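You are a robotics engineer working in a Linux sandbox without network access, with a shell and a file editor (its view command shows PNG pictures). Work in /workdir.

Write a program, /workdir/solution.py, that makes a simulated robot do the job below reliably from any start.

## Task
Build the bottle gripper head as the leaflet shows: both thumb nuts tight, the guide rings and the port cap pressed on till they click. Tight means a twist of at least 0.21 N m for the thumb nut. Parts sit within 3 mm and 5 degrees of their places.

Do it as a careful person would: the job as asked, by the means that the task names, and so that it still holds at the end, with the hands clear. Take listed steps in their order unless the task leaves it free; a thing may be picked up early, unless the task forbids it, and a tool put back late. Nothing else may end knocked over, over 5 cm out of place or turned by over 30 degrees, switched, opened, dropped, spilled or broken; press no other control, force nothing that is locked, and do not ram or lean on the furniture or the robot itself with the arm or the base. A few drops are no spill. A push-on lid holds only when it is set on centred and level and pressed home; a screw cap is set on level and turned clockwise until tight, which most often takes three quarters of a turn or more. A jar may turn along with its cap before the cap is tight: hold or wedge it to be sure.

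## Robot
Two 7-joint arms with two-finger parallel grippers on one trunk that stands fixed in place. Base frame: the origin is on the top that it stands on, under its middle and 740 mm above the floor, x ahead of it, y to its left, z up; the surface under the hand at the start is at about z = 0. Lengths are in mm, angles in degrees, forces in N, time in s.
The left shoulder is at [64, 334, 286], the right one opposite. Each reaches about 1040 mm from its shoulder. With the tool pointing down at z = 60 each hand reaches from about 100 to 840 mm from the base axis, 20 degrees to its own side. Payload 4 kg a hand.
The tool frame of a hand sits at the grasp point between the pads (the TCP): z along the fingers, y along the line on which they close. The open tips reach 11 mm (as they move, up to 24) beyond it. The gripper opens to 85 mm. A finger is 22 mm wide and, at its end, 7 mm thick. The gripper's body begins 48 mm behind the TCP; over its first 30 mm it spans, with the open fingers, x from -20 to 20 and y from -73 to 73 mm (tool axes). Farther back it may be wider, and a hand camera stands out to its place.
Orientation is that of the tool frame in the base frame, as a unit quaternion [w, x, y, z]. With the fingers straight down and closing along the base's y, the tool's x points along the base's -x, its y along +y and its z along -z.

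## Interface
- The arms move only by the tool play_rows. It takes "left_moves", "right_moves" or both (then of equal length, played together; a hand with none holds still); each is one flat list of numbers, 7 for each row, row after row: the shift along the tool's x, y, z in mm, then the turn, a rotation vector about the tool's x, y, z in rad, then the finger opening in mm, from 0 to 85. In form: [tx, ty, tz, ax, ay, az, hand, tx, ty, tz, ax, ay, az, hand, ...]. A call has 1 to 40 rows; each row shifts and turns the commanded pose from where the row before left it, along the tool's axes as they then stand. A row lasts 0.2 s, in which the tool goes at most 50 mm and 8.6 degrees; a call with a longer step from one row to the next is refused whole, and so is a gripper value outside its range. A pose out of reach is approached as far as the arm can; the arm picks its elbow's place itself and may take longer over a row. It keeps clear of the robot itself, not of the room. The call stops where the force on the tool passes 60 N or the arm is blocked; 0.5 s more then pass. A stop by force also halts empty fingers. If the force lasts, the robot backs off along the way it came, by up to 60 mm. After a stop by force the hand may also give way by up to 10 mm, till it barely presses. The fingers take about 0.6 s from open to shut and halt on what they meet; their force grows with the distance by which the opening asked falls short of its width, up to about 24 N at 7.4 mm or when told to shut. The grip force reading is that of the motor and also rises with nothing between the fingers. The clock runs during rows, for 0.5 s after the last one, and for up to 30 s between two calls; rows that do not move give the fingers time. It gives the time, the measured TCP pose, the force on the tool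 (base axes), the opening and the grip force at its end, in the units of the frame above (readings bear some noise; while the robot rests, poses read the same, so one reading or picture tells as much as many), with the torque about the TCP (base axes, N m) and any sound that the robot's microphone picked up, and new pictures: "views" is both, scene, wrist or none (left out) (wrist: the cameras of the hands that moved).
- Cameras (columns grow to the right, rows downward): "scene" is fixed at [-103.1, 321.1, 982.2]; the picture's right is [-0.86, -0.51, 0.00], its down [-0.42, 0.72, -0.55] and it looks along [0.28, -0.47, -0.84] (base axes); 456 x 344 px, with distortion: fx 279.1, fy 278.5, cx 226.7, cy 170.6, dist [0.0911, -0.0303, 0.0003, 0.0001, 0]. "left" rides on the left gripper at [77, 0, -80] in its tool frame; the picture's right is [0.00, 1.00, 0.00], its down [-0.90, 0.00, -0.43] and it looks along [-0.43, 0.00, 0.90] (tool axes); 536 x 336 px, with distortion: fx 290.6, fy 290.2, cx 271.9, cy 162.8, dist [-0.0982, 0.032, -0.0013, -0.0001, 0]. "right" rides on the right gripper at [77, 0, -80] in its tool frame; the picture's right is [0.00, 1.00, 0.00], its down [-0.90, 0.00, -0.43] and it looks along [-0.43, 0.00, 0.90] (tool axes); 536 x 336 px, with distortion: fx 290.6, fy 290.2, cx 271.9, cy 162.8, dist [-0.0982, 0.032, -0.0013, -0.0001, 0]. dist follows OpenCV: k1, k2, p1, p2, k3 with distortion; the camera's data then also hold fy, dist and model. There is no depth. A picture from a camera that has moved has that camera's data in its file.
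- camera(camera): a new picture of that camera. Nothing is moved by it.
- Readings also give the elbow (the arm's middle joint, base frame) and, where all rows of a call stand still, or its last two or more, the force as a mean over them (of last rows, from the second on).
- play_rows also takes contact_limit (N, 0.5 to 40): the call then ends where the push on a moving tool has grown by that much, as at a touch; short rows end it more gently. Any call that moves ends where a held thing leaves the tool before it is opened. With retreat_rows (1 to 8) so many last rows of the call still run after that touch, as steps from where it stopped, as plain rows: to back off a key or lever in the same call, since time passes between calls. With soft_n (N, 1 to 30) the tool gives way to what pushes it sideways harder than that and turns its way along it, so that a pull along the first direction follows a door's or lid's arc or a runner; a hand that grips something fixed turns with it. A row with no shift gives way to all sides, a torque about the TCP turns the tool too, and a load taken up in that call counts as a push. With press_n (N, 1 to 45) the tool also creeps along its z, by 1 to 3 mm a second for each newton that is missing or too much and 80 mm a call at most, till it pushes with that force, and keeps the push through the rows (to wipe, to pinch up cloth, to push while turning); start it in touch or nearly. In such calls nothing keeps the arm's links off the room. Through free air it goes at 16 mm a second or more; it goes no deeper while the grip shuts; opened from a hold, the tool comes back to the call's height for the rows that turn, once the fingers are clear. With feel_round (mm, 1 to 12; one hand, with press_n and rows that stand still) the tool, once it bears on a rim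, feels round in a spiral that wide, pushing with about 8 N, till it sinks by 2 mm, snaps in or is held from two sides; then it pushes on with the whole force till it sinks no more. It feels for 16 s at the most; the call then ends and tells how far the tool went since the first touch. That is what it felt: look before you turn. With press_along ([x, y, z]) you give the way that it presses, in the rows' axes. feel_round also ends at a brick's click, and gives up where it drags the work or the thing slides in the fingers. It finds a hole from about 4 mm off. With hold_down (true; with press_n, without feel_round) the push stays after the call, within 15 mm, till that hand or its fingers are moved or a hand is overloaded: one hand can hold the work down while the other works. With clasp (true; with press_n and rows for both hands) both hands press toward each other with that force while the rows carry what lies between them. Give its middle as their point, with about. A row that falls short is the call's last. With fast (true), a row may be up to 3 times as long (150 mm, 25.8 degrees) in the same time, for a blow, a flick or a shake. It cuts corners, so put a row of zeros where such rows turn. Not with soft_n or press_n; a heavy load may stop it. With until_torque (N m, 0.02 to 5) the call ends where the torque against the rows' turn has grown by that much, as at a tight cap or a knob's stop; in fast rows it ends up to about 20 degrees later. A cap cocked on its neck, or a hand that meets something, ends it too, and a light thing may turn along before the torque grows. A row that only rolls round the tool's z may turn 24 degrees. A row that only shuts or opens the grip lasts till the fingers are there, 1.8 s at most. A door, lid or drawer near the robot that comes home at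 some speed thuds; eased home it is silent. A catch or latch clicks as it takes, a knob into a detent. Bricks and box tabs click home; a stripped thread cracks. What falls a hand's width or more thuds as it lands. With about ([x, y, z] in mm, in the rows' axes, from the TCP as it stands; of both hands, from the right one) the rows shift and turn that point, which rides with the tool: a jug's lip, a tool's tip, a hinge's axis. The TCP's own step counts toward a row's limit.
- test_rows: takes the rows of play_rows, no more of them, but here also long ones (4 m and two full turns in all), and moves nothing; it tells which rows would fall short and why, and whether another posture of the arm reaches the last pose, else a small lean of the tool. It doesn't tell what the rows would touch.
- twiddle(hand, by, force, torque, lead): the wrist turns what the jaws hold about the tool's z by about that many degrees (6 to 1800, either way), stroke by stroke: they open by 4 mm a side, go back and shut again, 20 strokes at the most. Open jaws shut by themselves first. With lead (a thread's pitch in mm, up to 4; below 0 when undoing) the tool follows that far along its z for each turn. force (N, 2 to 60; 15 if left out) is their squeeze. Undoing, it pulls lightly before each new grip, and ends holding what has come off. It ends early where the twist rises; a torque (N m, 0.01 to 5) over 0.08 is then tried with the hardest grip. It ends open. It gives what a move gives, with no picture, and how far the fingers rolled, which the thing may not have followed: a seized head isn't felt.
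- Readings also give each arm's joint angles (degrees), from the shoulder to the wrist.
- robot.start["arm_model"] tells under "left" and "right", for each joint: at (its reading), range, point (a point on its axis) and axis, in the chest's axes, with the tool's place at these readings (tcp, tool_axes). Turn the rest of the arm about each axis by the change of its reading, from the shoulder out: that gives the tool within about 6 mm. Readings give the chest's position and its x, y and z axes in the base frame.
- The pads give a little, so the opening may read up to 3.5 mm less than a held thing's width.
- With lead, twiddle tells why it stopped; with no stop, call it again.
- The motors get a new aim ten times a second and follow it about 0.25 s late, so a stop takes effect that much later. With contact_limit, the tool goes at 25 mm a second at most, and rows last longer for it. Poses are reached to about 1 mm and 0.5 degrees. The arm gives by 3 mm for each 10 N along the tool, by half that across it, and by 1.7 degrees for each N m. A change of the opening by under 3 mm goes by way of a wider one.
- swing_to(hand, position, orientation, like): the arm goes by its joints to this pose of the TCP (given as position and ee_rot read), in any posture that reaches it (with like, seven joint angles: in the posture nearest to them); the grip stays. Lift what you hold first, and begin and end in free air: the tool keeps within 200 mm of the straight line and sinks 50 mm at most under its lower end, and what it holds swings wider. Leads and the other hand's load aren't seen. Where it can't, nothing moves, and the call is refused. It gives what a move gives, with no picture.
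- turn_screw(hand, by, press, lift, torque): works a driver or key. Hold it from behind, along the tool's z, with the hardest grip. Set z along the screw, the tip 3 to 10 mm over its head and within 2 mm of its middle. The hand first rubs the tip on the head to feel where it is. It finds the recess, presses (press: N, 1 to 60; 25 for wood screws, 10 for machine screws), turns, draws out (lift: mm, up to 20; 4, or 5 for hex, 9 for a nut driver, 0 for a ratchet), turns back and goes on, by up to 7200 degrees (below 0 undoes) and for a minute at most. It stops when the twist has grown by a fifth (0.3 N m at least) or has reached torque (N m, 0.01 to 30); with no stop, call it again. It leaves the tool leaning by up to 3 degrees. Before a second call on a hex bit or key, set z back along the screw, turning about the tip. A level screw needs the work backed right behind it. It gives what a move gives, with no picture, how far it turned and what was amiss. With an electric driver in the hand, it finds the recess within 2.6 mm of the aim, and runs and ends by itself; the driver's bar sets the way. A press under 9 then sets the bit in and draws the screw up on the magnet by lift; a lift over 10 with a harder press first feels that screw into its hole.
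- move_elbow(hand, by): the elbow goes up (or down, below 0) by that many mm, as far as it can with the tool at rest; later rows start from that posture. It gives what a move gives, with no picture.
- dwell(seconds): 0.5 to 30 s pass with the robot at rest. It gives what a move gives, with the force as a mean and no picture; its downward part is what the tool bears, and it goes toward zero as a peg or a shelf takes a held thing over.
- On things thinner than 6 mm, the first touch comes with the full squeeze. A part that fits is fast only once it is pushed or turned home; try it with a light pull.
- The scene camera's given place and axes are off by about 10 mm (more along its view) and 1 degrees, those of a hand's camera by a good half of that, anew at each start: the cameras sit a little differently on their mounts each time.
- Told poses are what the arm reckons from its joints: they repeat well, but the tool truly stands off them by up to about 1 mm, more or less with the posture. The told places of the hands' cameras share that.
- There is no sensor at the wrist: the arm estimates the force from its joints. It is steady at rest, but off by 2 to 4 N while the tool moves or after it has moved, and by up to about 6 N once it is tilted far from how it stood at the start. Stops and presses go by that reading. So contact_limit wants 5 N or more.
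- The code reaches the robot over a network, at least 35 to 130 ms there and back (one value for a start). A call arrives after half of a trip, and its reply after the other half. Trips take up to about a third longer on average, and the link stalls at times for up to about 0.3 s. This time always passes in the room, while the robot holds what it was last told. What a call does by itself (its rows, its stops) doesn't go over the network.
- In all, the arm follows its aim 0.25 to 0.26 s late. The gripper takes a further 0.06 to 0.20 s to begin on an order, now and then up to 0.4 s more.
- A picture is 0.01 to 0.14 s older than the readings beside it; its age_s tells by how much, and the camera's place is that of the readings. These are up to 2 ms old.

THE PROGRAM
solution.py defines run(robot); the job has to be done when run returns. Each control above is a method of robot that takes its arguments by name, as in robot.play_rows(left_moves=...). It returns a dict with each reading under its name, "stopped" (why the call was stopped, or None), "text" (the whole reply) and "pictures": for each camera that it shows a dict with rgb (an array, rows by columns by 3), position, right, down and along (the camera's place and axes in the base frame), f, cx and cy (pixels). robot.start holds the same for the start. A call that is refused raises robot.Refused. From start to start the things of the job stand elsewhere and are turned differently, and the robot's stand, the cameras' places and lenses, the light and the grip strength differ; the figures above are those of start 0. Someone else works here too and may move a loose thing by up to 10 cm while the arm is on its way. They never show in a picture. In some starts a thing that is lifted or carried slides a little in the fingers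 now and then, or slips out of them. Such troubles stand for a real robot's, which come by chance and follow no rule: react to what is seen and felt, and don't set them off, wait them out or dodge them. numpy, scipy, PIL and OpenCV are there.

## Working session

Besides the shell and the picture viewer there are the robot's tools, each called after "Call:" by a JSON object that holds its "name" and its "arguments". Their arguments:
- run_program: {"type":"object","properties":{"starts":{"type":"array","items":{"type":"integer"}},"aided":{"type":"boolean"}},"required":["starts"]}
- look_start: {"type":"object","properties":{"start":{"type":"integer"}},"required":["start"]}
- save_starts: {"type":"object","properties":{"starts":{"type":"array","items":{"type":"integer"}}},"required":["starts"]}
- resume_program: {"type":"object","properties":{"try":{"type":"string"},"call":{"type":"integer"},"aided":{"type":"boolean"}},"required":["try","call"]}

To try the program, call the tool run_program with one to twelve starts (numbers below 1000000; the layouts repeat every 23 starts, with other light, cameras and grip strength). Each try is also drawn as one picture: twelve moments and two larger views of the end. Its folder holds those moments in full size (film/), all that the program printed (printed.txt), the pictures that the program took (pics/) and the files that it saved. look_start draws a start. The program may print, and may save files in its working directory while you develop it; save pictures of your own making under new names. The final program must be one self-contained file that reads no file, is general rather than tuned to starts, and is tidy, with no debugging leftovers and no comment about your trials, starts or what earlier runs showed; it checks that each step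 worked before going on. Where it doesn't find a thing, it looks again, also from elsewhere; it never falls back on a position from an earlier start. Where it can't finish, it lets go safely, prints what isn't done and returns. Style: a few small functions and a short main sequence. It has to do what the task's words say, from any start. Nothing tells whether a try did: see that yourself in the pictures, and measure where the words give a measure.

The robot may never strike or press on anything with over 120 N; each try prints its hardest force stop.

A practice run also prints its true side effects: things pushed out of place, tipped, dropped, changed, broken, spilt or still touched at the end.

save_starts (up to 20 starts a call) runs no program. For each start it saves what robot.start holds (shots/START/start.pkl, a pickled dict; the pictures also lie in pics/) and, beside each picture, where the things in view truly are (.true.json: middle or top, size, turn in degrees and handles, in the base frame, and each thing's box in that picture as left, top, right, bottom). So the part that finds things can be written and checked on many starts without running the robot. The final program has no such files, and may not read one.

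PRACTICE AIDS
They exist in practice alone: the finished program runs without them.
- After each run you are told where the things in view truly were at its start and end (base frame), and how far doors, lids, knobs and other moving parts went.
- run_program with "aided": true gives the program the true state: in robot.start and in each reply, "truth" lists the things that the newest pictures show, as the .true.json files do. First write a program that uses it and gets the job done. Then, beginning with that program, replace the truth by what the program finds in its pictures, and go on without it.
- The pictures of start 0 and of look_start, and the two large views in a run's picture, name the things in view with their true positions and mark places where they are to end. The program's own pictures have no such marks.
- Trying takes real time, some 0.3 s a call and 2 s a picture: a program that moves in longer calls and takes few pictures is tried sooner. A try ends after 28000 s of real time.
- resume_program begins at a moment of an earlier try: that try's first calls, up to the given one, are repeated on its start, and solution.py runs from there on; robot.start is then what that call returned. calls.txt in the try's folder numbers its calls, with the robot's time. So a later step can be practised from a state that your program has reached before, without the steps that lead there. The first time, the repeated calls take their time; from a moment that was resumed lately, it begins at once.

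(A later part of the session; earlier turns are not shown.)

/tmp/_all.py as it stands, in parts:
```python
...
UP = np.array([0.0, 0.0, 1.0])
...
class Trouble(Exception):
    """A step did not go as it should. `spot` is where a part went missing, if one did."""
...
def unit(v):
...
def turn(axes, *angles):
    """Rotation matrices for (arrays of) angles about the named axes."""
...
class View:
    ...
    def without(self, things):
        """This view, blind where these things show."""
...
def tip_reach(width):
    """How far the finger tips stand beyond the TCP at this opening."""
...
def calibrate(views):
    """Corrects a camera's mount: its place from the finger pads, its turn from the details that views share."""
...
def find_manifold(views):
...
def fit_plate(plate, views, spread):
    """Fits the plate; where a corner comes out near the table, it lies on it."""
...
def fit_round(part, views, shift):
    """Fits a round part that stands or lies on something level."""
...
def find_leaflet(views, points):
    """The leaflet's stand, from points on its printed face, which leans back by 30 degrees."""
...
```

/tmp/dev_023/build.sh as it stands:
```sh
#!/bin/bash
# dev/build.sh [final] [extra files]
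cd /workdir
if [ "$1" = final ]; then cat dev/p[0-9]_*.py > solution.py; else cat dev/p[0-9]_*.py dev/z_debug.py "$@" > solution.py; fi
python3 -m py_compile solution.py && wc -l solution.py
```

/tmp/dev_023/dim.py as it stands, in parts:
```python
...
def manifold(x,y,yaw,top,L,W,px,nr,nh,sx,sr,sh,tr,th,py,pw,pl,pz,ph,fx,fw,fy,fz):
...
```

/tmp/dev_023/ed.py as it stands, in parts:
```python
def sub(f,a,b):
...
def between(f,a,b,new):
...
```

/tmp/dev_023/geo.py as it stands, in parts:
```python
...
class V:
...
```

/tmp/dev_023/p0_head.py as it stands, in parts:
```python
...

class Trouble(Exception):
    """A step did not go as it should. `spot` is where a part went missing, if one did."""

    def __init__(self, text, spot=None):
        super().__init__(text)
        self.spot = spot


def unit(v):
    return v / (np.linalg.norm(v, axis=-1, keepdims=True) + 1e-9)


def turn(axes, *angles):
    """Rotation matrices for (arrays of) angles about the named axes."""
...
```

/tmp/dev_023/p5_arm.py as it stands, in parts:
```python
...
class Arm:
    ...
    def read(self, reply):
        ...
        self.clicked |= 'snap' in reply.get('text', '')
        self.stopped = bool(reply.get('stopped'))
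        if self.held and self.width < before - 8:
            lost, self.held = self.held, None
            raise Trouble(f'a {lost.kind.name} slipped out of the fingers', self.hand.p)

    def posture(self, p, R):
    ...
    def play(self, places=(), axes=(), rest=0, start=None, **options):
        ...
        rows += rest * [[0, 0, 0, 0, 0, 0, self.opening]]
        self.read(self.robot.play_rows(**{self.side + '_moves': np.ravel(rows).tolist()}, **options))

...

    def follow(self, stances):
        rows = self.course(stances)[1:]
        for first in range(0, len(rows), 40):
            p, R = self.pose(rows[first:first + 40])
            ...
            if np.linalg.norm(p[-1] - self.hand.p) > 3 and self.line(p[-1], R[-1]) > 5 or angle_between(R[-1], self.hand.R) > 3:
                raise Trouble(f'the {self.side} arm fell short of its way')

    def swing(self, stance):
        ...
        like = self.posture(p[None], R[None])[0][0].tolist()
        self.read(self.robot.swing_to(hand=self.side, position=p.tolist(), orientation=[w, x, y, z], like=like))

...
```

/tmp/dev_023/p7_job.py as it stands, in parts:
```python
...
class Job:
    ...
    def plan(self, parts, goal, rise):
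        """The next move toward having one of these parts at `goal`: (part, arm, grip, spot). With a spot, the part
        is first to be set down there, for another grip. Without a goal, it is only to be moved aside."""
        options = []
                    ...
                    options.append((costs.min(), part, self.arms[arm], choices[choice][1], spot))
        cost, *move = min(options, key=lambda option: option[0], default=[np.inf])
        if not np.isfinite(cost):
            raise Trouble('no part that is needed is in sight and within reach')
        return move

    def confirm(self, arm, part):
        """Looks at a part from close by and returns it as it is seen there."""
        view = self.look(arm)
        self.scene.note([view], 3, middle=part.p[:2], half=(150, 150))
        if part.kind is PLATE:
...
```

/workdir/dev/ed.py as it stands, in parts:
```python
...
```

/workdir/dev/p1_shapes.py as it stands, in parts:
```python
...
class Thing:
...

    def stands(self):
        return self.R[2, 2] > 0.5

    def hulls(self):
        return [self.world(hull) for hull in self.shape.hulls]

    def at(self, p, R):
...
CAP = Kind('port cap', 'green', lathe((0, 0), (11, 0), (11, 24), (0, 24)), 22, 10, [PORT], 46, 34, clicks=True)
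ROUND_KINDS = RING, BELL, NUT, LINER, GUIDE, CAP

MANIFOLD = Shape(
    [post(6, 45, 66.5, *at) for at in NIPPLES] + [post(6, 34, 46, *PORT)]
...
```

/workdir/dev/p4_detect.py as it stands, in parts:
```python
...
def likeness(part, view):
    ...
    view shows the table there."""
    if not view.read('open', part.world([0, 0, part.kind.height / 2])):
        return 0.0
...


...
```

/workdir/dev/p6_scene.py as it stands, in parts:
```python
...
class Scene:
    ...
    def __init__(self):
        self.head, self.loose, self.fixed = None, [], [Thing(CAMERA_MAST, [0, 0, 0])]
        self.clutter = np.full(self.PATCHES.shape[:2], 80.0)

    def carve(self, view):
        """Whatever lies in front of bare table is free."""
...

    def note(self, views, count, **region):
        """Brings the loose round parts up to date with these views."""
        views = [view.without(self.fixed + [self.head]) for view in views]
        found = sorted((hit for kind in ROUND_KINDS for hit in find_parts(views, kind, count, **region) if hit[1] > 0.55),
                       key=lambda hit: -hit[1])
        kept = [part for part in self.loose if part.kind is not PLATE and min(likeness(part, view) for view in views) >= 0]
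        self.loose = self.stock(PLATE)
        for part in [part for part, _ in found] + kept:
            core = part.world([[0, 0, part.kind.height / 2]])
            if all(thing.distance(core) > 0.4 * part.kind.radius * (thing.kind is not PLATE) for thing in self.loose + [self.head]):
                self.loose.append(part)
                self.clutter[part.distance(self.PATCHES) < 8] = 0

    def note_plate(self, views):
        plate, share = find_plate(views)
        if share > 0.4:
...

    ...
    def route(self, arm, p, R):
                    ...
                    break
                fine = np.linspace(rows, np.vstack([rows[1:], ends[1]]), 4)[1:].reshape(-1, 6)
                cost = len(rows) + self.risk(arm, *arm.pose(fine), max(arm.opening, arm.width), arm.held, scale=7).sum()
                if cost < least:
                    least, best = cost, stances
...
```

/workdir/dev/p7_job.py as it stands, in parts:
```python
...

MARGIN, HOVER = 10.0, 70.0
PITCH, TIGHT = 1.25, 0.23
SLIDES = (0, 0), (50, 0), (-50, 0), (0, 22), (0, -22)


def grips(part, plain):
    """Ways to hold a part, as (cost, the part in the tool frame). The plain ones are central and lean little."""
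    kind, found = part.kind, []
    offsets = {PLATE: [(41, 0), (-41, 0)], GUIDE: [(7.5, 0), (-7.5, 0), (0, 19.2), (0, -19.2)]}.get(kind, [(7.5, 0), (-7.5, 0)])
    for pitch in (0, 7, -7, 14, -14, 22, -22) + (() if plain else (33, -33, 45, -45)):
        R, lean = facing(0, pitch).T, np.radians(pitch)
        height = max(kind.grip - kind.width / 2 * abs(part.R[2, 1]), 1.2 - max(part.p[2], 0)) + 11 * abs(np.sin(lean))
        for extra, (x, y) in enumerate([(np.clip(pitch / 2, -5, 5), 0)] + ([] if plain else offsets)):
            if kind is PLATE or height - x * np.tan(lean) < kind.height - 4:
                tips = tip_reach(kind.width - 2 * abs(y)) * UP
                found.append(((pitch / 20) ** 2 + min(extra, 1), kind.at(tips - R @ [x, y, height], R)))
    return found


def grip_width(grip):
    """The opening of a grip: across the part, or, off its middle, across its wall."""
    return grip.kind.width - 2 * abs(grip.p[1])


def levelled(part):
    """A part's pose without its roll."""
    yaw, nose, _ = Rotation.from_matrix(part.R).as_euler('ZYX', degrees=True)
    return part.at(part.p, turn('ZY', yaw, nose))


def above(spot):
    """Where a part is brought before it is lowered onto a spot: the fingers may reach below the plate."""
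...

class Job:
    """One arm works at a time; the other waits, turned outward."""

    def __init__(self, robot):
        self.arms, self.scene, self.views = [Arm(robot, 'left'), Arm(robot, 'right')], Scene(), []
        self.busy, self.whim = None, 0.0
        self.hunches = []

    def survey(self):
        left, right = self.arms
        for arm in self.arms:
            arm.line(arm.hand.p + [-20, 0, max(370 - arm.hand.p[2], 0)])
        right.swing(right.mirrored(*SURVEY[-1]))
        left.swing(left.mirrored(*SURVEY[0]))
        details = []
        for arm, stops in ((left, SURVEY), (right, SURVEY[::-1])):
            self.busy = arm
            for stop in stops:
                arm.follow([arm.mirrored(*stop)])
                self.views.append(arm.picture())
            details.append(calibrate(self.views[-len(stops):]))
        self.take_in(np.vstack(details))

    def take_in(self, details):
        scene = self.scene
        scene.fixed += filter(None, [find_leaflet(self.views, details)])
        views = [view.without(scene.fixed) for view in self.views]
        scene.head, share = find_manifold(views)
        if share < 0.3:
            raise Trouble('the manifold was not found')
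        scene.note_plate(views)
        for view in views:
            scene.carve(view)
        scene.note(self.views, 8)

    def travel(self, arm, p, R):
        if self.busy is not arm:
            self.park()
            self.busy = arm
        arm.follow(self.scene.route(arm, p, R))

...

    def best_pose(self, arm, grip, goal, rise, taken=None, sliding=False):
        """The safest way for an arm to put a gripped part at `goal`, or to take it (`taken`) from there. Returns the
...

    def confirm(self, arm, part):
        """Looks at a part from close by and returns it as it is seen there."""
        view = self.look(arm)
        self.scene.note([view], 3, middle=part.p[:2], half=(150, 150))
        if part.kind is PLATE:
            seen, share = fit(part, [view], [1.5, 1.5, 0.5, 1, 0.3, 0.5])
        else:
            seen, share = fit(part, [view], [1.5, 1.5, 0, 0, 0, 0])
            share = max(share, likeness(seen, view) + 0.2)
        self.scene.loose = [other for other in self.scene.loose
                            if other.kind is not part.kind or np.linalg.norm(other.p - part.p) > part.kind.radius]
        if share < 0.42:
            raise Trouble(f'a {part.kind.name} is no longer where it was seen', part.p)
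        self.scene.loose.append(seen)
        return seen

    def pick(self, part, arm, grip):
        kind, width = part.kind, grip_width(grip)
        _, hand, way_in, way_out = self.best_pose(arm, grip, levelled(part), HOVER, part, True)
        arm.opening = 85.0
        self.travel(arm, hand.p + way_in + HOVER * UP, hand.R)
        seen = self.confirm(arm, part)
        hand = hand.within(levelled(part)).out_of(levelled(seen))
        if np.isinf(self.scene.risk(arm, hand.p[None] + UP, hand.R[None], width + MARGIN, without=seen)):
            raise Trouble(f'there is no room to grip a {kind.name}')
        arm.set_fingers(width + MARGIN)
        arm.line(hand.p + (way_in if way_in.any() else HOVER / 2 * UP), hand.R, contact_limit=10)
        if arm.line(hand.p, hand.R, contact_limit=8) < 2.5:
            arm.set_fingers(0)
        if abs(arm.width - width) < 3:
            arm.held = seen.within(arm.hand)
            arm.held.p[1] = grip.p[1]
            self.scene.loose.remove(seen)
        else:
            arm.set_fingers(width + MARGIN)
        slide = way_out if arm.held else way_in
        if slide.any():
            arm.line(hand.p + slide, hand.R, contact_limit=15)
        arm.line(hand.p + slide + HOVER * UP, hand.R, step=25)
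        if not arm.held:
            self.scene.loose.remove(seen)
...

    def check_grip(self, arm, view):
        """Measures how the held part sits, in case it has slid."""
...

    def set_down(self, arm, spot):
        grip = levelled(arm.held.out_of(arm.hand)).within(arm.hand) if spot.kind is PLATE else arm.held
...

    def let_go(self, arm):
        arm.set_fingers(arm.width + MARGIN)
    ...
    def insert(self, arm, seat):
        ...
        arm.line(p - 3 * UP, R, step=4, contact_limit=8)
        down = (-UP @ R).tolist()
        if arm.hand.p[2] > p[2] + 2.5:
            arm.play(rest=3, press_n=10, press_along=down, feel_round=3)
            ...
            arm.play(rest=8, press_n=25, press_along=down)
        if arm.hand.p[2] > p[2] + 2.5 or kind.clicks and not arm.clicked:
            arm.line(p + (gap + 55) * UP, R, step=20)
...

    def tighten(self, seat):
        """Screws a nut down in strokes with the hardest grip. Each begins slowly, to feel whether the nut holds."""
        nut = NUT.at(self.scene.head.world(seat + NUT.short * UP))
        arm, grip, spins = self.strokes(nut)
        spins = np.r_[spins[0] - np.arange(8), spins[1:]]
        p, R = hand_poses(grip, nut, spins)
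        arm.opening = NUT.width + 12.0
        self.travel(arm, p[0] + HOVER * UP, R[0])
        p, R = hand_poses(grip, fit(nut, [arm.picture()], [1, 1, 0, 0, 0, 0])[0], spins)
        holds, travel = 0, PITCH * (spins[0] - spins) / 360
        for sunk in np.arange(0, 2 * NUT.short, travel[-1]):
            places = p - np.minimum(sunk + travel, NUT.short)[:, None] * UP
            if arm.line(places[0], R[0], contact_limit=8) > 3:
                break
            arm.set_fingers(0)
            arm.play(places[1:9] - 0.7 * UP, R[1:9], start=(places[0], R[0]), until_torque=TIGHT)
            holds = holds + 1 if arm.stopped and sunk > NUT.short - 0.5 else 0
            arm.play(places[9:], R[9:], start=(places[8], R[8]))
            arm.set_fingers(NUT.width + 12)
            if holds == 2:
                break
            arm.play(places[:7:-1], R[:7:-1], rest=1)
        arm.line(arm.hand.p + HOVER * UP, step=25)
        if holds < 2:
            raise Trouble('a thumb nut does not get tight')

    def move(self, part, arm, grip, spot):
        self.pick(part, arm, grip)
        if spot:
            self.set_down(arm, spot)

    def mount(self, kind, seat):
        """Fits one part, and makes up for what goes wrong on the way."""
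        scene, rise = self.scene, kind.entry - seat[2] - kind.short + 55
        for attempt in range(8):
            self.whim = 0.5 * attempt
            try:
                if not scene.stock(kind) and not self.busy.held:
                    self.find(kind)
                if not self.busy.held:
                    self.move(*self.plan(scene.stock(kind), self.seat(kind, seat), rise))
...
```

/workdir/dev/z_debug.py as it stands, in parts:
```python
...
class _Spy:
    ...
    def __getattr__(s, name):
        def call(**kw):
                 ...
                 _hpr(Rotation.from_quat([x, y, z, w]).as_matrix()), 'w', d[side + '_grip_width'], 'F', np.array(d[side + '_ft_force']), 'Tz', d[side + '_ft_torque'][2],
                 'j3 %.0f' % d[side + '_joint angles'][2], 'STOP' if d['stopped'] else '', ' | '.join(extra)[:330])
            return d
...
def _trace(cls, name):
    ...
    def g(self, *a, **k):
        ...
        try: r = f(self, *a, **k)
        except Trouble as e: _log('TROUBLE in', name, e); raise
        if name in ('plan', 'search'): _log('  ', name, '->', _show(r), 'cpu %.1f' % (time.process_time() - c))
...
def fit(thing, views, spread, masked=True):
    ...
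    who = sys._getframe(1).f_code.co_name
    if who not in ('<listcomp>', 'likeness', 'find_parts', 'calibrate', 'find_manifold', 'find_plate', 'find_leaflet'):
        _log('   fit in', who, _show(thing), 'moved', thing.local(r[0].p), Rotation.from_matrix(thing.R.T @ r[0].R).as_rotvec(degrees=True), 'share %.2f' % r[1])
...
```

View /workdir/view/a.png

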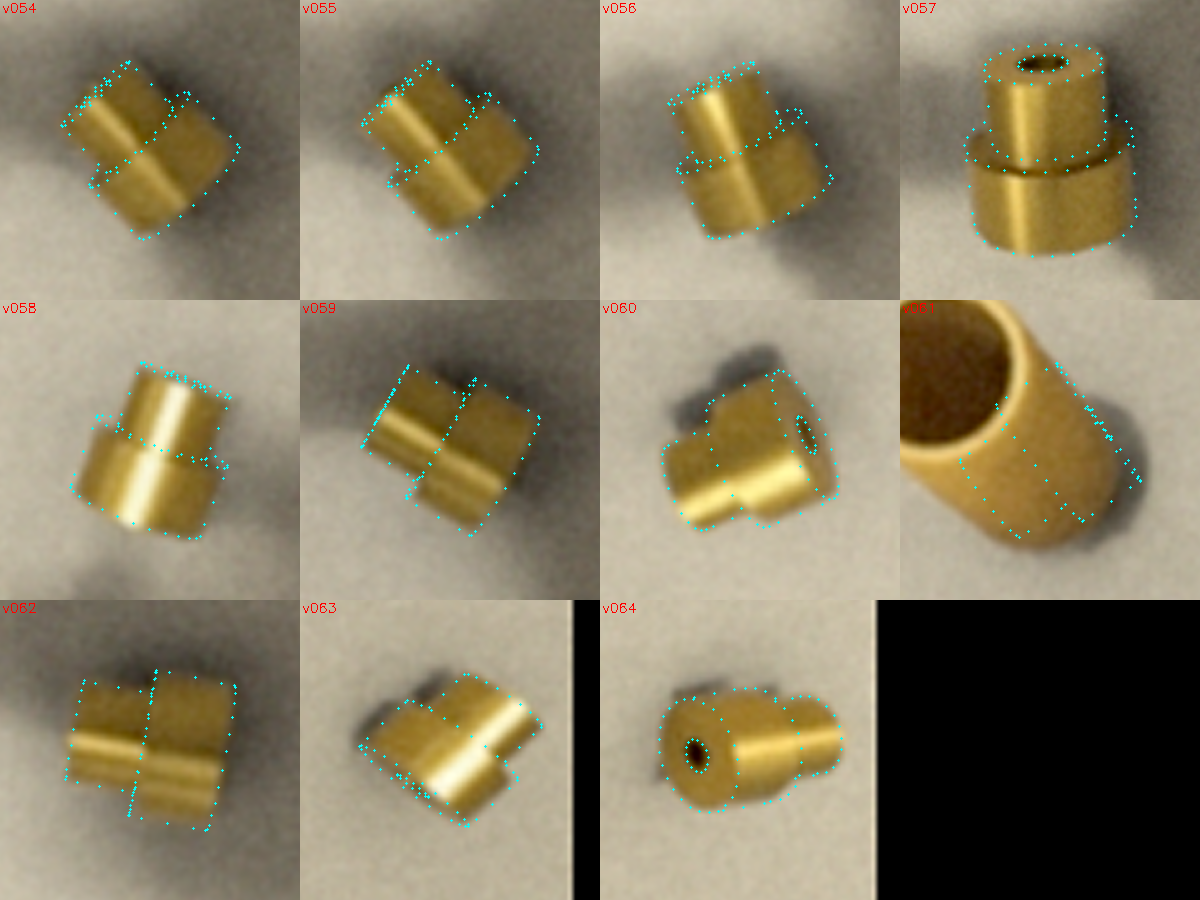

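```bash
cd /workdir && python3 - <<'E'
exec(open('dev/ed.py').read())
sub('p1_shapes.py','''    def stands(self):
        return self.R[2, 2] > 0.5
''','''    def stands(self):
        return self.R[2, 2] > 0.5

    def middle(self):
        return self.world([0, 0, self.kind.height / 2])
''')
sub('p4_detect.py',"view.read('open', part.world([0, 0, part.kind.height / 2]))","view.read('open', part.middle())")
# arm
sub('p5_arm.py','''    def follow(self, stances):
        rows''','''    def follow(self, stances):
        """Moves through these stances. An arm that falls short has wound itself up, and is straightened out."""
        rows''')
sub('p5_arm.py','''                raise Trouble(f'the {self.side} arm fell short of its way')
''','''                self.line(self.hand.p + max(340 - self.hand.p[2], 0) * UP)
                with contextlib.suppress(self.robot.Refused):
                    self.swing(self.stance(self.hand.p, self.hand.R))
                raise Trouble(f'the {self.side} arm fell short of its way')
''')
# scene
sub('p6_scene.py','''        self.clutter = np.full(self.PATCHES.shape[:2], 80.0)
''','''        self.clutter = np.full(self.PATCHES.shape[:2], 80.0)
        self.fallen = []
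''')
between('p6_scene.py','    def note(self','    def note_plate','''    def note(self, views, count, **region):
        """Brings the loose round parts up to date with these views. Kinds that have fallen may lie on their side."""
        views = [view.without(self.fixed + [self.head]) for view in views]
        sorts = [(kind, False) for kind in ROUND_KINDS] + [(kind, True) for kind in TIPPY_KINDS if kind in self.fallen]
        found = sorted((hit for kind, lying in sorts for hit in find_parts(views, kind, count, lying, **region)),
                       key=lambda hit: -hit[1])
        kept = [part for part in self.loose if part.kind is not PLATE and min(likeness(part, view) for view in views) >= 0]
        self.loose = self.stock(PLATE)
        for part in [part for part, mark in found if mark > 0.55] + kept:
            if all(thing.distance(part.middle()[None]) > 0.4 * part.kind.radius * (thing.kind is not PLATE)
                   for thing in self.loose + [self.head]):
                self.loose.append(part)
                self.clutter[part.distance(self.PATCHES + part.middle()[2] * UP) < 8] = 0

''')
sub('p1_shapes.py',"ROUND_KINDS = RING, BELL, NUT, LINER, GUIDE, CAP\n","ROUND_KINDS = RING, BELL, NUT, LINER, GUIDE, CAP\nTIPPY_KINDS = BELL, NUT, LINER, CAP\n")
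sub('p6_scene.py','''                fine = np.linspace(rows, np.vstack([rows[1:], ends[1]]), 4)[1:].reshape(-1, 6)
                cost = len(rows) + self.risk(arm, *arm.pose(fine), max(arm.opening, arm.width), arm.held, scale=7).sum()
''','''                places, axes = arm.pose(np.linspace(rows, np.vstack([rows[1:], ends[1]]), 4)[1:].reshape(-1, 6))
                risks = self.risk(arm, places, axes, arm.width, arm.held, scale=7)
                rising = (np.hypot(*(places - arm.hand.p)[:, :2].T) < 10) & (places[:, 2] >= arm.hand.p[2])
                cost = len(rows) + np.where(rising, np.minimum(risks, 100), risks).sum()
''')
between('p7_job.py','MARGIN, HOVER','def grip_width','''MARGIN, HOVER = 10.0, 70.0
SLIDES = (0, 0), (50, 0), (-50, 0), (0, 22), (0, -22)


def grips(part, plain):
    """Ways to hold a part, as (cost, the part in the tool frame). The plain ones are central and lean little. A part
    on its side is held aslant, so that the hand can swing it upright."""
    kind, found = part.kind, []
    pitches = (0, 7, -7, 14, -14, 22, -22) * bool(part.stands()) + (33, -33, 45, -45) * (not plain)
    offsets = {PLATE: [(41, 0), (-41, 0)], GUIDE: [(7.5, 0), (-7.5, 0), (0, 19.2), (0, -19.2)]}.get(kind, [(7.5, 0), (-7.5, 0)])
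    for pitch in pitches:
        R, lean = facing(0, pitch).T, np.radians(pitch)
        height = max(kind.grip - kind.width / 2 * abs(part.R[2, 1]), 1.2 - max(part.p[2], 0)) + 11 * abs(np.sin(lean))
        shifts = [(np.clip(pitch / 2, -5, 5), 0)] + offsets * (not plain) if part.stands() else [(0, 0)]
        for extra, (x, y) in enumerate(shifts):
            if kind is PLATE or height - x * np.tan(lean) < kind.height - 4:
                tips = tip_reach(kind.width - 2 * abs(y)) * UP
                cost = (pitch / (8 if kind is PLATE else 20)) ** 2 if part.stands() else (60 - abs(pitch)) / 5
                found.append((cost + min(extra, 1), kind.at(tips - R @ [x, y, height], R)))
    return found


''')
sub('p7_job.py','''    """A part's pose without its roll."""
    yaw, nose, _ = Rotation.from_matrix(part.R).as_euler('ZYX', degrees=True)
    return part.at(part.p, turn('ZY', yaw, nose))
''','''    """A part's pose without its roll."""
    x, y = unit(part.R[:, 1] * [1, 1, 0]), None
    return part
''')
E
grep -n "levelled" dev/p7_job.py
```

```text
32:def levelled(part):
202:                taking = self.costs(choices, levelled(part), HOVER, part, not plain)
237:        _, hand, way_in, way_out = self.best_pose(arm, grip, levelled(part), HOVER, part, True)
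241:        hand = hand.within(levelled(part)).out_of(levelled(seen))
270:        grip = levelled(arm.held.out_of(arm.hand)).within(arm.hand) if spot.kind is PLATE else arm.held
```

```bash
cd /workdir && python3 - <<'E'
exec(open('dev/ed.py').read())
between('p0_head.py','class Trouble','def unit','''class Trouble(Exception):
    """A step did not go as it should, and may be tried again. `lost` is a part that went missing, as last known."""

    def __init__(self, text, lost=None):
        super().__init__(text)
        self.lost = lost


class DeadEnd(Exception):
    """The job cannot go on."""


''')
sub('p5_arm.py','''        self.stopped = bool(reply.get('stopped'))
''','')
sub('p5_arm.py','''            lost, self.held = self.held, None
            raise Trouble(f'a {lost.kind.name} slipped out of the fingers', self.hand.p)
''','''            lost, self.held = self.held.out_of(self.hand), None
            raise Trouble(f'a {lost.kind.name} slipped out of the fingers', lost)

    def call(self, control, **arguments):
        try:
            self.read(control(**arguments))
        except self.robot.Refused as refusal:
            raise Trouble(f'a move was refused ({refusal})') from refusal
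''')
sub('p5_arm.py',"self.read(self.robot.play_rows(**{self.side + '_moves': np.ravel(rows).tolist()}, **options))","self.call(self.robot.play_rows, **{self.side + '_moves': np.ravel(rows).tolist()}, **options)")
sub('p5_arm.py',"self.read(self.robot.swing_to(hand=self.side, position=p.tolist(), orientation=[w, x, y, z], like=like))","self.call(self.robot.swing_to, hand=self.side, position=p.tolist(), orientation=[w, x, y, z], like=like)")
sub('p5_arm.py','''                with contextlib.suppress(self.robot.Refused):
                    self.swing(''','''                self.swing(''')
between('p6_scene.py','        found = sorted(','            if all(thing','''        hits = [hit for kind, lying in sorts for hit in find_parts(views, kind, count, lying, **region) if hit[1] > 0.55]
        hits += [(part, 0.7) for part in self.loose if part.kind is not PLATE and min(likeness(part, view) for view in views) >= 0]
        self.loose = self.stock(PLATE)
        for part, _ in sorted(hits, key=lambda hit: -hit[1]):
''')
between('p7_job.py','def levelled','def above','''def levelled(part):
    """A part's pose; the plate's without its roll."""
    if part.kind is not PLATE:
        return part
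    yaw, nose, _ = Rotation.from_matrix(part.R).as_euler('ZYX', degrees=True)
    return part.at(part.p, turn('ZY', yaw, nose))


''')
between('p7_job.py','class Job:','    def best_pose','''class Job:
    """One arm works at a time; the other waits, turned outward."""

    def __init__(self, robot):
        self.arms, self.scene, self.views = [Arm(robot, 'left'), Arm(robot, 'right')], Scene(), []
        self.busy, self.whim, self.hunches = self.arms[1], 0.0, []

    def survey(self):
        """Looks over the table with both hands, and again from other stances until the manifold shows."""
        for nudge in (0, 12, -12):
            stops = np.array(SURVEY) + [nudge, 0, 0, 0, 0]
            for arm in self.arms:
                arm.line(arm.hand.p + [-20, 0, max(370 - arm.hand.p[2], 0)])
            left, right = self.arms
            right.swing(right.mirrored(*stops[-1]))
            left.swing(left.mirrored(*stops[0]))
            self.scene, self.views = Scene(), []
            self.take_in(np.vstack([self.sweep(left, stops), self.sweep(right, stops[::-1])]))
            if self.scene.head:
                return
        raise DeadEnd('the manifold was not found')

    def sweep(self, arm, stops):
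        """Takes a picture at each stop and corrects the camera by them. Returns the details that they share."""
        for stop in stops:
            with contextlib.suppress(Trouble):
                arm.follow([arm.mirrored(*stop)])
            self.views.append(arm.picture())
        return calibrate(self.views[-len(stops):])

    def take_in(self, details):
        scene = self.scene
        scene.fixed += filter(None, [find_leaflet(self.views, details)])
        views = [view.without(scene.fixed) for view in self.views]
        head, share = find_manifold(views)
        if share > 0.3:
            scene.head = head
            scene.note_plate(views)
            for view in views:
                scene.carve(view)
            scene.note(self.views, 8)

    def travel(self, arm, p, R):
        if self.busy is not arm:
            self.park()
            self.busy = arm
        arm.follow(self.scene.route(arm, p, R))

    def park(self):
        self.travel(self.busy, *self.busy.pose(self.busy.mirrored(90, 360, 400, 180, 0)))

    def look(self, arm):
        self.views.append(arm.picture())
        self.scene.carve(self.views[-1])
        return self.views[-1]

    def look_at(self, spot):
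        """Looks at a spot from a direction that is safe, clear, new and otherwise left to chance."""
        scene, R = self.scene, facing(*np.mgrid[0:360:20, -25:30:15].reshape(2, -1))
        sights = R @ [0.3, 0, -0.95] * np.linspace(30, 330, 16)[:, None, None] + spot
        hidden = np.min([thing.distance(sights) for thing in scene.fixed + scene.loose + [scene.head]], (0, 1)) < 5
        stale = np.linalg.norm(sights[-1] - self.views[-1].eye, axis=1) < 130
        p = sights[-1] - R @ [77, 0, -80]
        costs = np.array([scene.risk(arm, p, R, 85) + (arm is not self.busy) for arm in self.arms])
        costs += 4 * hidden + 3 * stale + 2 * RANDOM.random(len(p))
        side, i = np.unravel_index(costs.argmin(), costs.shape)
        if np.isinf(costs.min()):
            raise Trouble('a spot cannot be looked at')
        if self.arms[side].opening < 85:
            self.arms[side].set_fingers(85)
        self.travel(self.arms[side], p[i], R[i])
        return self.look(self.arms[side])

    def search(self, kind, spots, looks=1):
        """Looks at one spot after another until there is one more part of this kind. Tells whether there is."""
        scene, known = self.scene, len(self.scene.stock(kind))
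        for spot in spots:
            with contextlib.suppress(Trouble):
                views = [self.look_at(spot * [1, 1, 0]) for _ in range(looks)]
                scene.note(views, 4, middle=spot[:2], half=(300, 300))
                if kind is PLATE:
                    scene.note_plate(views)
            if len(scene.stock(kind)) > known:
                return True
        return False

    def find(self, kind):
        """Searches for a part: where one went missing or half showed, under the plate, and all over the table."""
        scene = self.scene
        views = [view.without(scene.fixed + scene.loose + [scene.head]) for view in self.views[:2 * len(SURVEY)]]
        faint = [] if kind is PLATE else sorted(find_parts(views, kind, 8), key=lambda hit: -hit[1])
        if self.search(kind, self.hunches[-2:] + [part.p for part, _ in faint if scene.clutter_at(part.p) > 0][:2]):
            return
        for plate in scene.stock(PLATE):
            self.move(*self.plan([plate], None, 0))
            if self.search(kind, plate.world([[0, 0, 0], [-120, 0, 0], [120, 0, 0]])):
                return
        spots = np.mgrid[-100:700:250, -750:751:250, 0:1].reshape(3, -1).T
        if not self.search(kind, 2 * sorted(spots, key=lambda spot: np.linalg.norm(spot - scene.head.p))):
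            raise DeadEnd(f'no {kind.name} was found within reach')

''')
between('p7_job.py','    def confirm','    def check_grip','''    def confirm(self, arm, part):
        """Looks at a part from close by and returns it as it is seen there."""
        scene, kind, view = self.scene, part.kind, self.look(arm)
        scene.loose.remove(part)
        scene.note([view], 3, middle=part.p[:2], half=(150, 150))
        same = [other for other in scene.stock(kind) if np.linalg.norm(other.middle() - part.middle()) < kind.radius]
        if any(other.stands() != part.stands() for other in same):
            raise Trouble(f'a {kind.name} is not the way up that it seemed')
        scene.loose = [other for other in scene.loose if other not in same]
        if kind is PLATE:
            seen, share = fit_plate(part, [view], [1.5, 1.5, 0.5, 1, 0.3, 0.5])
        else:
            seen, share = fit_round(part, [view], 1.5)
            share = max(share, likeness(seen, view) + 0.2)
        if share < 0.42:
            raise Trouble(f'a {kind.name} is no longer where it was seen', part)
        scene.loose.append(seen)
        return seen

    def pick(self, part, arm, grip):
        kind, width = part.kind, grip_width(grip)
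        _, hand, way_in, way_out = self.best_pose(arm, grip, levelled(part), HOVER, part, True)
        arm.set_fingers(width + MARGIN)
        self.travel(arm, hand.p + way_in + HOVER * UP, hand.R)
        seen = self.confirm(arm, part)
        hand = hand.within(levelled(part)).out_of(levelled(seen))
        if np.isinf(self.scene.risk(arm, hand.p[None] + UP, hand.R[None], width + MARGIN, without=seen)):
            raise Trouble(f'there is no room to grip a {kind.name}')
        self.scene.loose.remove(seen)
        arm.line(hand.p + (way_in if way_in.any() else HOVER / 2 * UP), hand.R, contact_limit=10)
        if arm.line(hand.p - BRUSH * (kind is PLATE) * UP, hand.R, contact_limit=8) < 2.5:
            arm.set_fingers(0)
        if abs(arm.width - width) < 3:
            arm.held = seen.within(arm.hand)
            arm.held.p[1] = grip.p[1]
        else:
            arm.set_fingers(width + MARGIN)
        slide = way_out if arm.held else way_in
        if slide.any():
            arm.line(hand.p + slide, hand.R, contact_limit=15)
        arm.line(hand.p + slide + HOVER * UP, hand.R, step=25)
        if not arm.held:
            raise Trouble(f'the fingers did not get a {kind.name}', seen)

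''')
sub('p7_job.py','MARGIN, HOVER = 10.0, 70.0\n','''MARGIN, HOVER = 10.0, 70.0
BRUSH = 1.7  # the finger tips go this much lower for the thin plate, so that they brush the table
THREAD_PITCH = 1.25
''')
between('p7_job.py','    def set_down','    def let_go','''    def set_down(self, arm, spots):
        """Sets the held part down on the safest of these spots."""
        grip = levelled(arm.held.out_of(arm.hand)).within(arm.hand)
        ways = [(*self.best_pose(arm, grip, above(spot), HOVER)[:2], spot) for spot in spots]
        cost, hand, spot = min(ways, key=lambda way: way[0], default=(np.inf, None, None))
        if np.isinf(cost):
            raise Trouble(f'there is no room to set a {grip.kind.name} down')
        self.travel(arm, hand.p + HOVER * UP, hand.R)
        arm.line(hand.p + 8 * UP, hand.R, contact_limit=10)
        arm.line(hand.p + spot.p - above(spot).p - UP, hand.R, step=4, contact_limit=6)
        self.let_go(arm)
        self.scene.loose.append(spot)

    def empty_hand(self):
        if self.busy.held:
            part = self.busy.held.out_of(self.busy.hand)
            self.set_down(self.busy, self.free_spots(part, part))

''')
sub('p7_job.py','''        down = (-UP @ R).tolist()
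        if arm.hand.p[2] > p[2] + 2.5:''','''        down, home = (-UP @ R).tolist(), p[2] + np.clip(gap / 2, 2.5, 4)
        if arm.hand.p[2] > home:''')
sub('p7_job.py','''        if arm.hand.p[2] > p[2] + 2.5 or kind''','''        if arm.hand.p[2] > home or kind''')
between('p7_job.py','    def tighten',None,'''    def tighten(self, seat):
        """Screws a nut down in strokes with the hardest grip. It is tight when it holds so hard that its corners force
        the turning jaws apart, which takes about 0.3 N m."""
        nut = NUT.at(self.scene.head.world(seat + NUT.short * UP))
        arm, grip, spins = self.strokes(nut)
        p, R = hand_poses(grip, nut, spins)
        arm.set_fingers(NUT.width + 12)
        self.travel(arm, p[0] + HOVER * UP, R[0])
        p, R = hand_poses(grip, fit_round(nut, [arm.picture()], 1)[0], spins)
        holds, travel = 0, THREAD_PITCH * (spins[0] - spins) / 360
        for sunk in np.arange(0, 2 * NUT.short, travel[-1]):
            places, widths = p - np.minimum(sunk + travel, NUT.short)[:, None] * UP, []
            if arm.line(places[0], R[0], contact_limit=8) > 3:
                break
            arm.set_fingers(0)
            stops = range(len(R) - 4 * (sunk + travel[-1] > NUT.short - 0.5), len(R) + 1)
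            for first, last in zip([1, *stops], stops):
                arm.play(places[first:last], R[first:last], start=(places[first - 1], R[first - 1]))
                widths.append(arm.width)
            holds = holds + 1 if np.max(widths - np.minimum.accumulate(widths)) > 0.35 else 0
            arm.set_fingers(NUT.width + 12)
            if holds == 2:
                break
            arm.play(places[-2::-1], R[-2::-1], rest=1)
        arm.line(arm.hand.p + HOVER * UP, step=25)
        if holds < 2:
            raise Trouble('a thumb nut does not get tight')

    def inspect(self, kind, seat):
        """Checks that a part shows at its place on the manifold."""
        head = self.scene.head
        part = Thing(kind.shape.amid(head.shape, seat), head.world(seat), head.R, kind)
        seen, share = fit(part, [self.look(self.busy)], [0.7, 0.7, 3, 0, 0, 0])

    def move(self, part, arm, grip, spot):
        self.pick(part, arm, grip)
        if spot:
            self.set_down(arm, [spot])

    def put_on(self, kind, seat):
        """Fetches a part, by way of the table if it needs another grip, and puts it on the manifold."""
        self.empty_hand()
        for _ in range(4):
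            if not self.scene.stock(kind):
                self.find(kind)
            self.move(*self.plan(self.scene.stock(kind), self.seat(kind, seat), kind.entry - seat[2] - kind.short + 55))
            if self.busy.held:
                self.insert(self.busy, seat)
                return self.inspect(kind, seat + NUT.short * UP * (kind is NUT))
        raise Trouble(f'no grip on a {kind.name} suits its place')

    def screw_down(self, kind, seat):
        self.tighten(seat)
        self.inspect(kind, seat)

    def persist(self, step, kind, seat, attempts):
        """Does a step, and makes up for what goes wrong in it."""
        for attempt in range(attempts):
            self.whim = 0.5 * attempt
            try:
                return step(kind, seat)
            except Trouble as trouble:
                print(f'Trying again: {trouble}.')
                if trouble.lost:
                    self.hunches.append(trouble.lost.p)
                    self.scene.fallen.append(trouble.lost.kind)
                    self.search(trouble.lost.kind, 2 * [trouble.lost.p], looks=2)
        raise DeadEnd(f'a {kind.name} could not be fitted')

    def mount(self, kind, seat):
        self.persist(self.put_on, kind, seat, 10)
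        if kind is NUT:
            self.persist(self.screw_down, kind, seat, 3)
        self.scene.head.shape = self.scene.head.shape.plus(kind.shape, seat)

    def finish(self):
        """Lets go of what is still held and takes the hand out of the way."""
        for step in (self.empty_hand, self.empty_hand, self.park) if self.scene.head else ():
            with contextlib.suppress(Trouble):
                step()


def run(robot):
    job = Job(robot)
    steps = [(kind, seat) for kind in (RING, BELL, PLATE, NUT, LINER, GUIDE, CAP) for seat in kind.seats]
    try:
        job.survey()
        while steps:
            job.mount(*steps[0])
            del steps[0]
    except (Trouble, DeadEnd) as trouble:
        print(f'Stopped: {trouble}. Not done:', ', '.join(kind.name for kind, _ in steps))
    job.finish()
''')
sub('z_debug.py',"'j3 %.0f' % d[side + '_joint angles'][2],","'j3 %.0f' % d[side + '_joint angles'][2], 'f%.0f' % d[side + '_finger_force'],")
sub('z_debug.py',"    if who not in (","    if who in ('fit_round', 'fit_plate'): who = sys._getframe(2).f_code.co_name\n    if who not in (")
sub('z_debug.py',"except Trouble as e: _log","except (Trouble, DeadEnd) as e: _log")
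E
cat > /tmp/s2.py <<'E'
exec(open('dev/vlib.py').read()); exec(open('dev/fake.py').read())
import re
def gname(g):
    pitch=round(np.degrees(np.arcsin(g.R.T[0,2]))); x,y,_=g.R.T@(tip_reach(grip_width(g))*UP-g.p)
    return f'{pitch or ""}'+('' if abs(x)<5.1 else 'x')+('' if abs(y)<1 else 'w')
def dry(job,kind,seat,out):
    sc=job.scene; s=kind.name.split()[0][:3]
    def go(arm,p,R):
        if job.busy is not arm:
            b=job.busy; q=b.pose(b.mirrored(90,360,400,180,0)); sc.route(b,*q); b.hand=Thing(None,*q); job.busy=arm
        try: sc.route(arm,p,R)
        except Trouble: out.append(f'NOWAY{arm.stance(arm.hand.p,arm.hand.R).round()}->{arm.stance(p,R).round()}')
        arm.hand=Thing(None,p,R)
    try:
        for leg in range(3):
            rise=kind.entry-seat[2]-kind.short+55
            part,arm,grip,spot=job.plan(sc.stock(kind),job.seat(kind,seat),rise)
            c,h,wi,wo=job.best_pose(arm,grip,levelled(part),HOVER,part,True); arm.width=grip_width(grip)+10; go(arm,h.p+wi+HOVER*UP,h.R); arm.hand=Thing(None,h.p+wo+HOVER*UP,h.R)
            sc.loose.remove(part); arm.held=grip; arm.opening=0; arm.width=grip_width(grip)
            c2,h,*_=job.best_pose(arm,grip,above(spot) if spot else job.seat(kind,seat),HOVER if spot else rise); go(arm,h.p+(HOVER if spot else rise)*UP,h.R); arm.held=None
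            s+=f':{arm.side[0]}{gname(grip)}{"i" if wi.any() else ""}{"o" if wo.any() else ""}({c:.0f},{c2:.0f})'
            if spot is None: break
            sc.loose.append(spot)
    except Trouble as e: s+=':'+str(e); job.busy.held=None
    return s
if __name__=='__main__' and len(sys.argv)>1:
  for k in map(int,sys.argv[1:]):
    job=job_for(k); sc=job.scene; out=[]; t0=time.time()
    for o in TRUTH[str(k)]:
        if o['name'] in KINDS and not any(np.hypot(*(p.p[:2]-o['centre'][:2]))<10 for p in sc.loose): sc.loose.append(KINDS[o['name']].at([*o['centre'][:2],0]))
    for kind in (RING,BELL,PLATE,NUT,LINER,GUIDE,CAP):
        for seat in kind.seats:
            s=dry(job,kind,seat,out)
            sc.head.shape=sc.head.shape.plus(kind.shape,seat)
            if not re.fullmatch(r'\w+:[lr]-?(7|14|22)?\([012],[012]\)',s) or kind is PLATE: out.append(s)
    print(k,'%.0fs'%(time.time()-t0),' '.join(out),flush=True)
E
cp /tmp/s2.py dev/dry.py; dev/build.sh; (python3 dev/dry.py $(seq 0 11) > /tmp/d1.txt 2>&1 & python3 dev/dry.py $(seq 12 22) > /tmp/d2.txt 2>&1; wait); cat /tmp/d1.txt /tmp/d2.txt
```

```text
1298 solution.py
0 43s gri:l33(1,1) cla:l(0,0):l(0,1) thu:r33(1,0) por:l14x(1,1)
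1 16s cla:l(0,1)
2 105s cla:lxo(1,0) rub:l7(2,0):l-14(0,0) por:r(0,0):l(0,1)
3 30s cla:r(0,1) gui:l14x(1,0)
4 20s cla:lxo(2,0):l(0,2)
5 38s gri:l33(0,0) cla:r-7x(0,0) por:l45(1,2)
6 66s cla:r(0,0):l(0,1) por:r14(1,0):l(0,0)
7 51s buf:r-33x(1,2) cla:l(0,1) thu:l14xo(1,0) rub:r14x(2,0) gui:r22xo(2,0)
8 35s buf:no part that is needed is in sight and within reach gri:l22xo(2,0) cla:l(0,1) rub:l-33(0,0)
9 46s cla:l(0,1) gui:r-14w(2,1) por:r22x(1,1)
10 19s cla:r(1,1)
11 26s gri:r22o(2,0) cla:r(2,0):r(0,1)
12 31s cla:l(0,0):l(0,1) rub:r33(1,0)
13 31s gri:l33(0,0) cla:lo(2,1) thu:r-14x(2,0)
14 27s cla:r(0,0):l(0,1) por:r22x(0,2)
15 65s buf:l33x(1,2) cla:l(0,0):l(0,1) thu:l-22x(1,0) gui:r33(1,0) por:l14x(1,1)
16 65s cla:l(0,1) thu:r33(1,0) gui:r33(1,0) por:r(0,0):l(0,1)
17 18s cla:l(0,1)
18 20s cla:l(1,1)
19 22s gri:l33(0,0) cla:l(0,1)
20 22s cla:l(0,0):l(0,1)
21 16s cla:l(0,1)
22 37s buf:no part that is needed is in sight and within reach cla:r(0,1) gui:r33(1,0)
```

```bash
cd /workdir && python3 - <<'E'
exec(open('dev/ed.py').read())
sub('p7_job.py','''        cost, *move = min(options, key=lambda option: option[0], default=[np.inf])
        if not np.isfinite(cost):
            raise Trouble('no part that is needed is in sight and within reach')
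        return move
''','''        cost, *move = min(options, key=lambda option: option[0], default=[np.inf])
        if np.isfinite(cost):
            return move
        in_the_way = [other for other in self.scene.loose
                      if goal and other not in parts and other.distance(np.array([part.middle() for part in parts])).min() < 60]
        if in_the_way:
            return self.plan(in_the_way, None, 0)
        raise Trouble(f'a {parts[0].kind.name} cannot be gripped where it is', parts[0])
''')
sub('p7_job.py','''is first to be set down there, for another grip. Without a goal, it is only to be moved aside."""''','''is to be set down there: for another grip, or because it is in the way. Without a goal, it is only moved aside."""''')
sub('dry.py',"for leg in range(3)","for leg in range(4)")
E
python3 dev/dry.py 8 22 & python3 - <<'E'
import sys; sys.argv=sys.argv[:1]
exec(open('dev/dry.py').read())
rng=np.random.default_rng(1)
for k in (3,16,10):
  for kind in TIPPY_KINDS:
    job=job_for(k); sc=job.scene
    for kk in (RING,BELL,PLATE,NUT,LINER,GUIDE):
        if kk is kind: break
        for s in kk.seats: sc.head.shape=sc.head.shape.plus(kk.shape,s)
        sc.loose=[p for p in sc.loose if p.kind is not kk]
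    part=sc.stock(kind)[0]; sc.loose=[p for p in sc.loose if p.kind is not kind]+[kind.lying(part.p,rng.uniform(0,360))]
    t=time.time(); out=[]; print(k,part.p.round(),dry(job,kind,kind.seats[0],out),out,'%.0fs'%(time.time()-t),flush=True)
E
wait
```

```text
8 46s buf:r(0,0):r7(1,1) gri:l22xo(2,0) cla:r(0,1) rub:l-33(0,0)
22 49s buf:r(0,0):l7(1,1) cla:r(0,1) gui:r33(1,0)Traceback (most recent call last):
  File "<stdin>", line 12, in <module>
  File "<string>", line 17, in dry
  File "/tmp/_all.py", line 989, in plan
    if np.isfinite(taking.min()) and relay:
                   ~~~~~~~~~~^^
    return umr_minimum(a, axis, None, out, keepdims, initial, where)
ValueError: zero-size array to reduction operation minimum which has no identity
```

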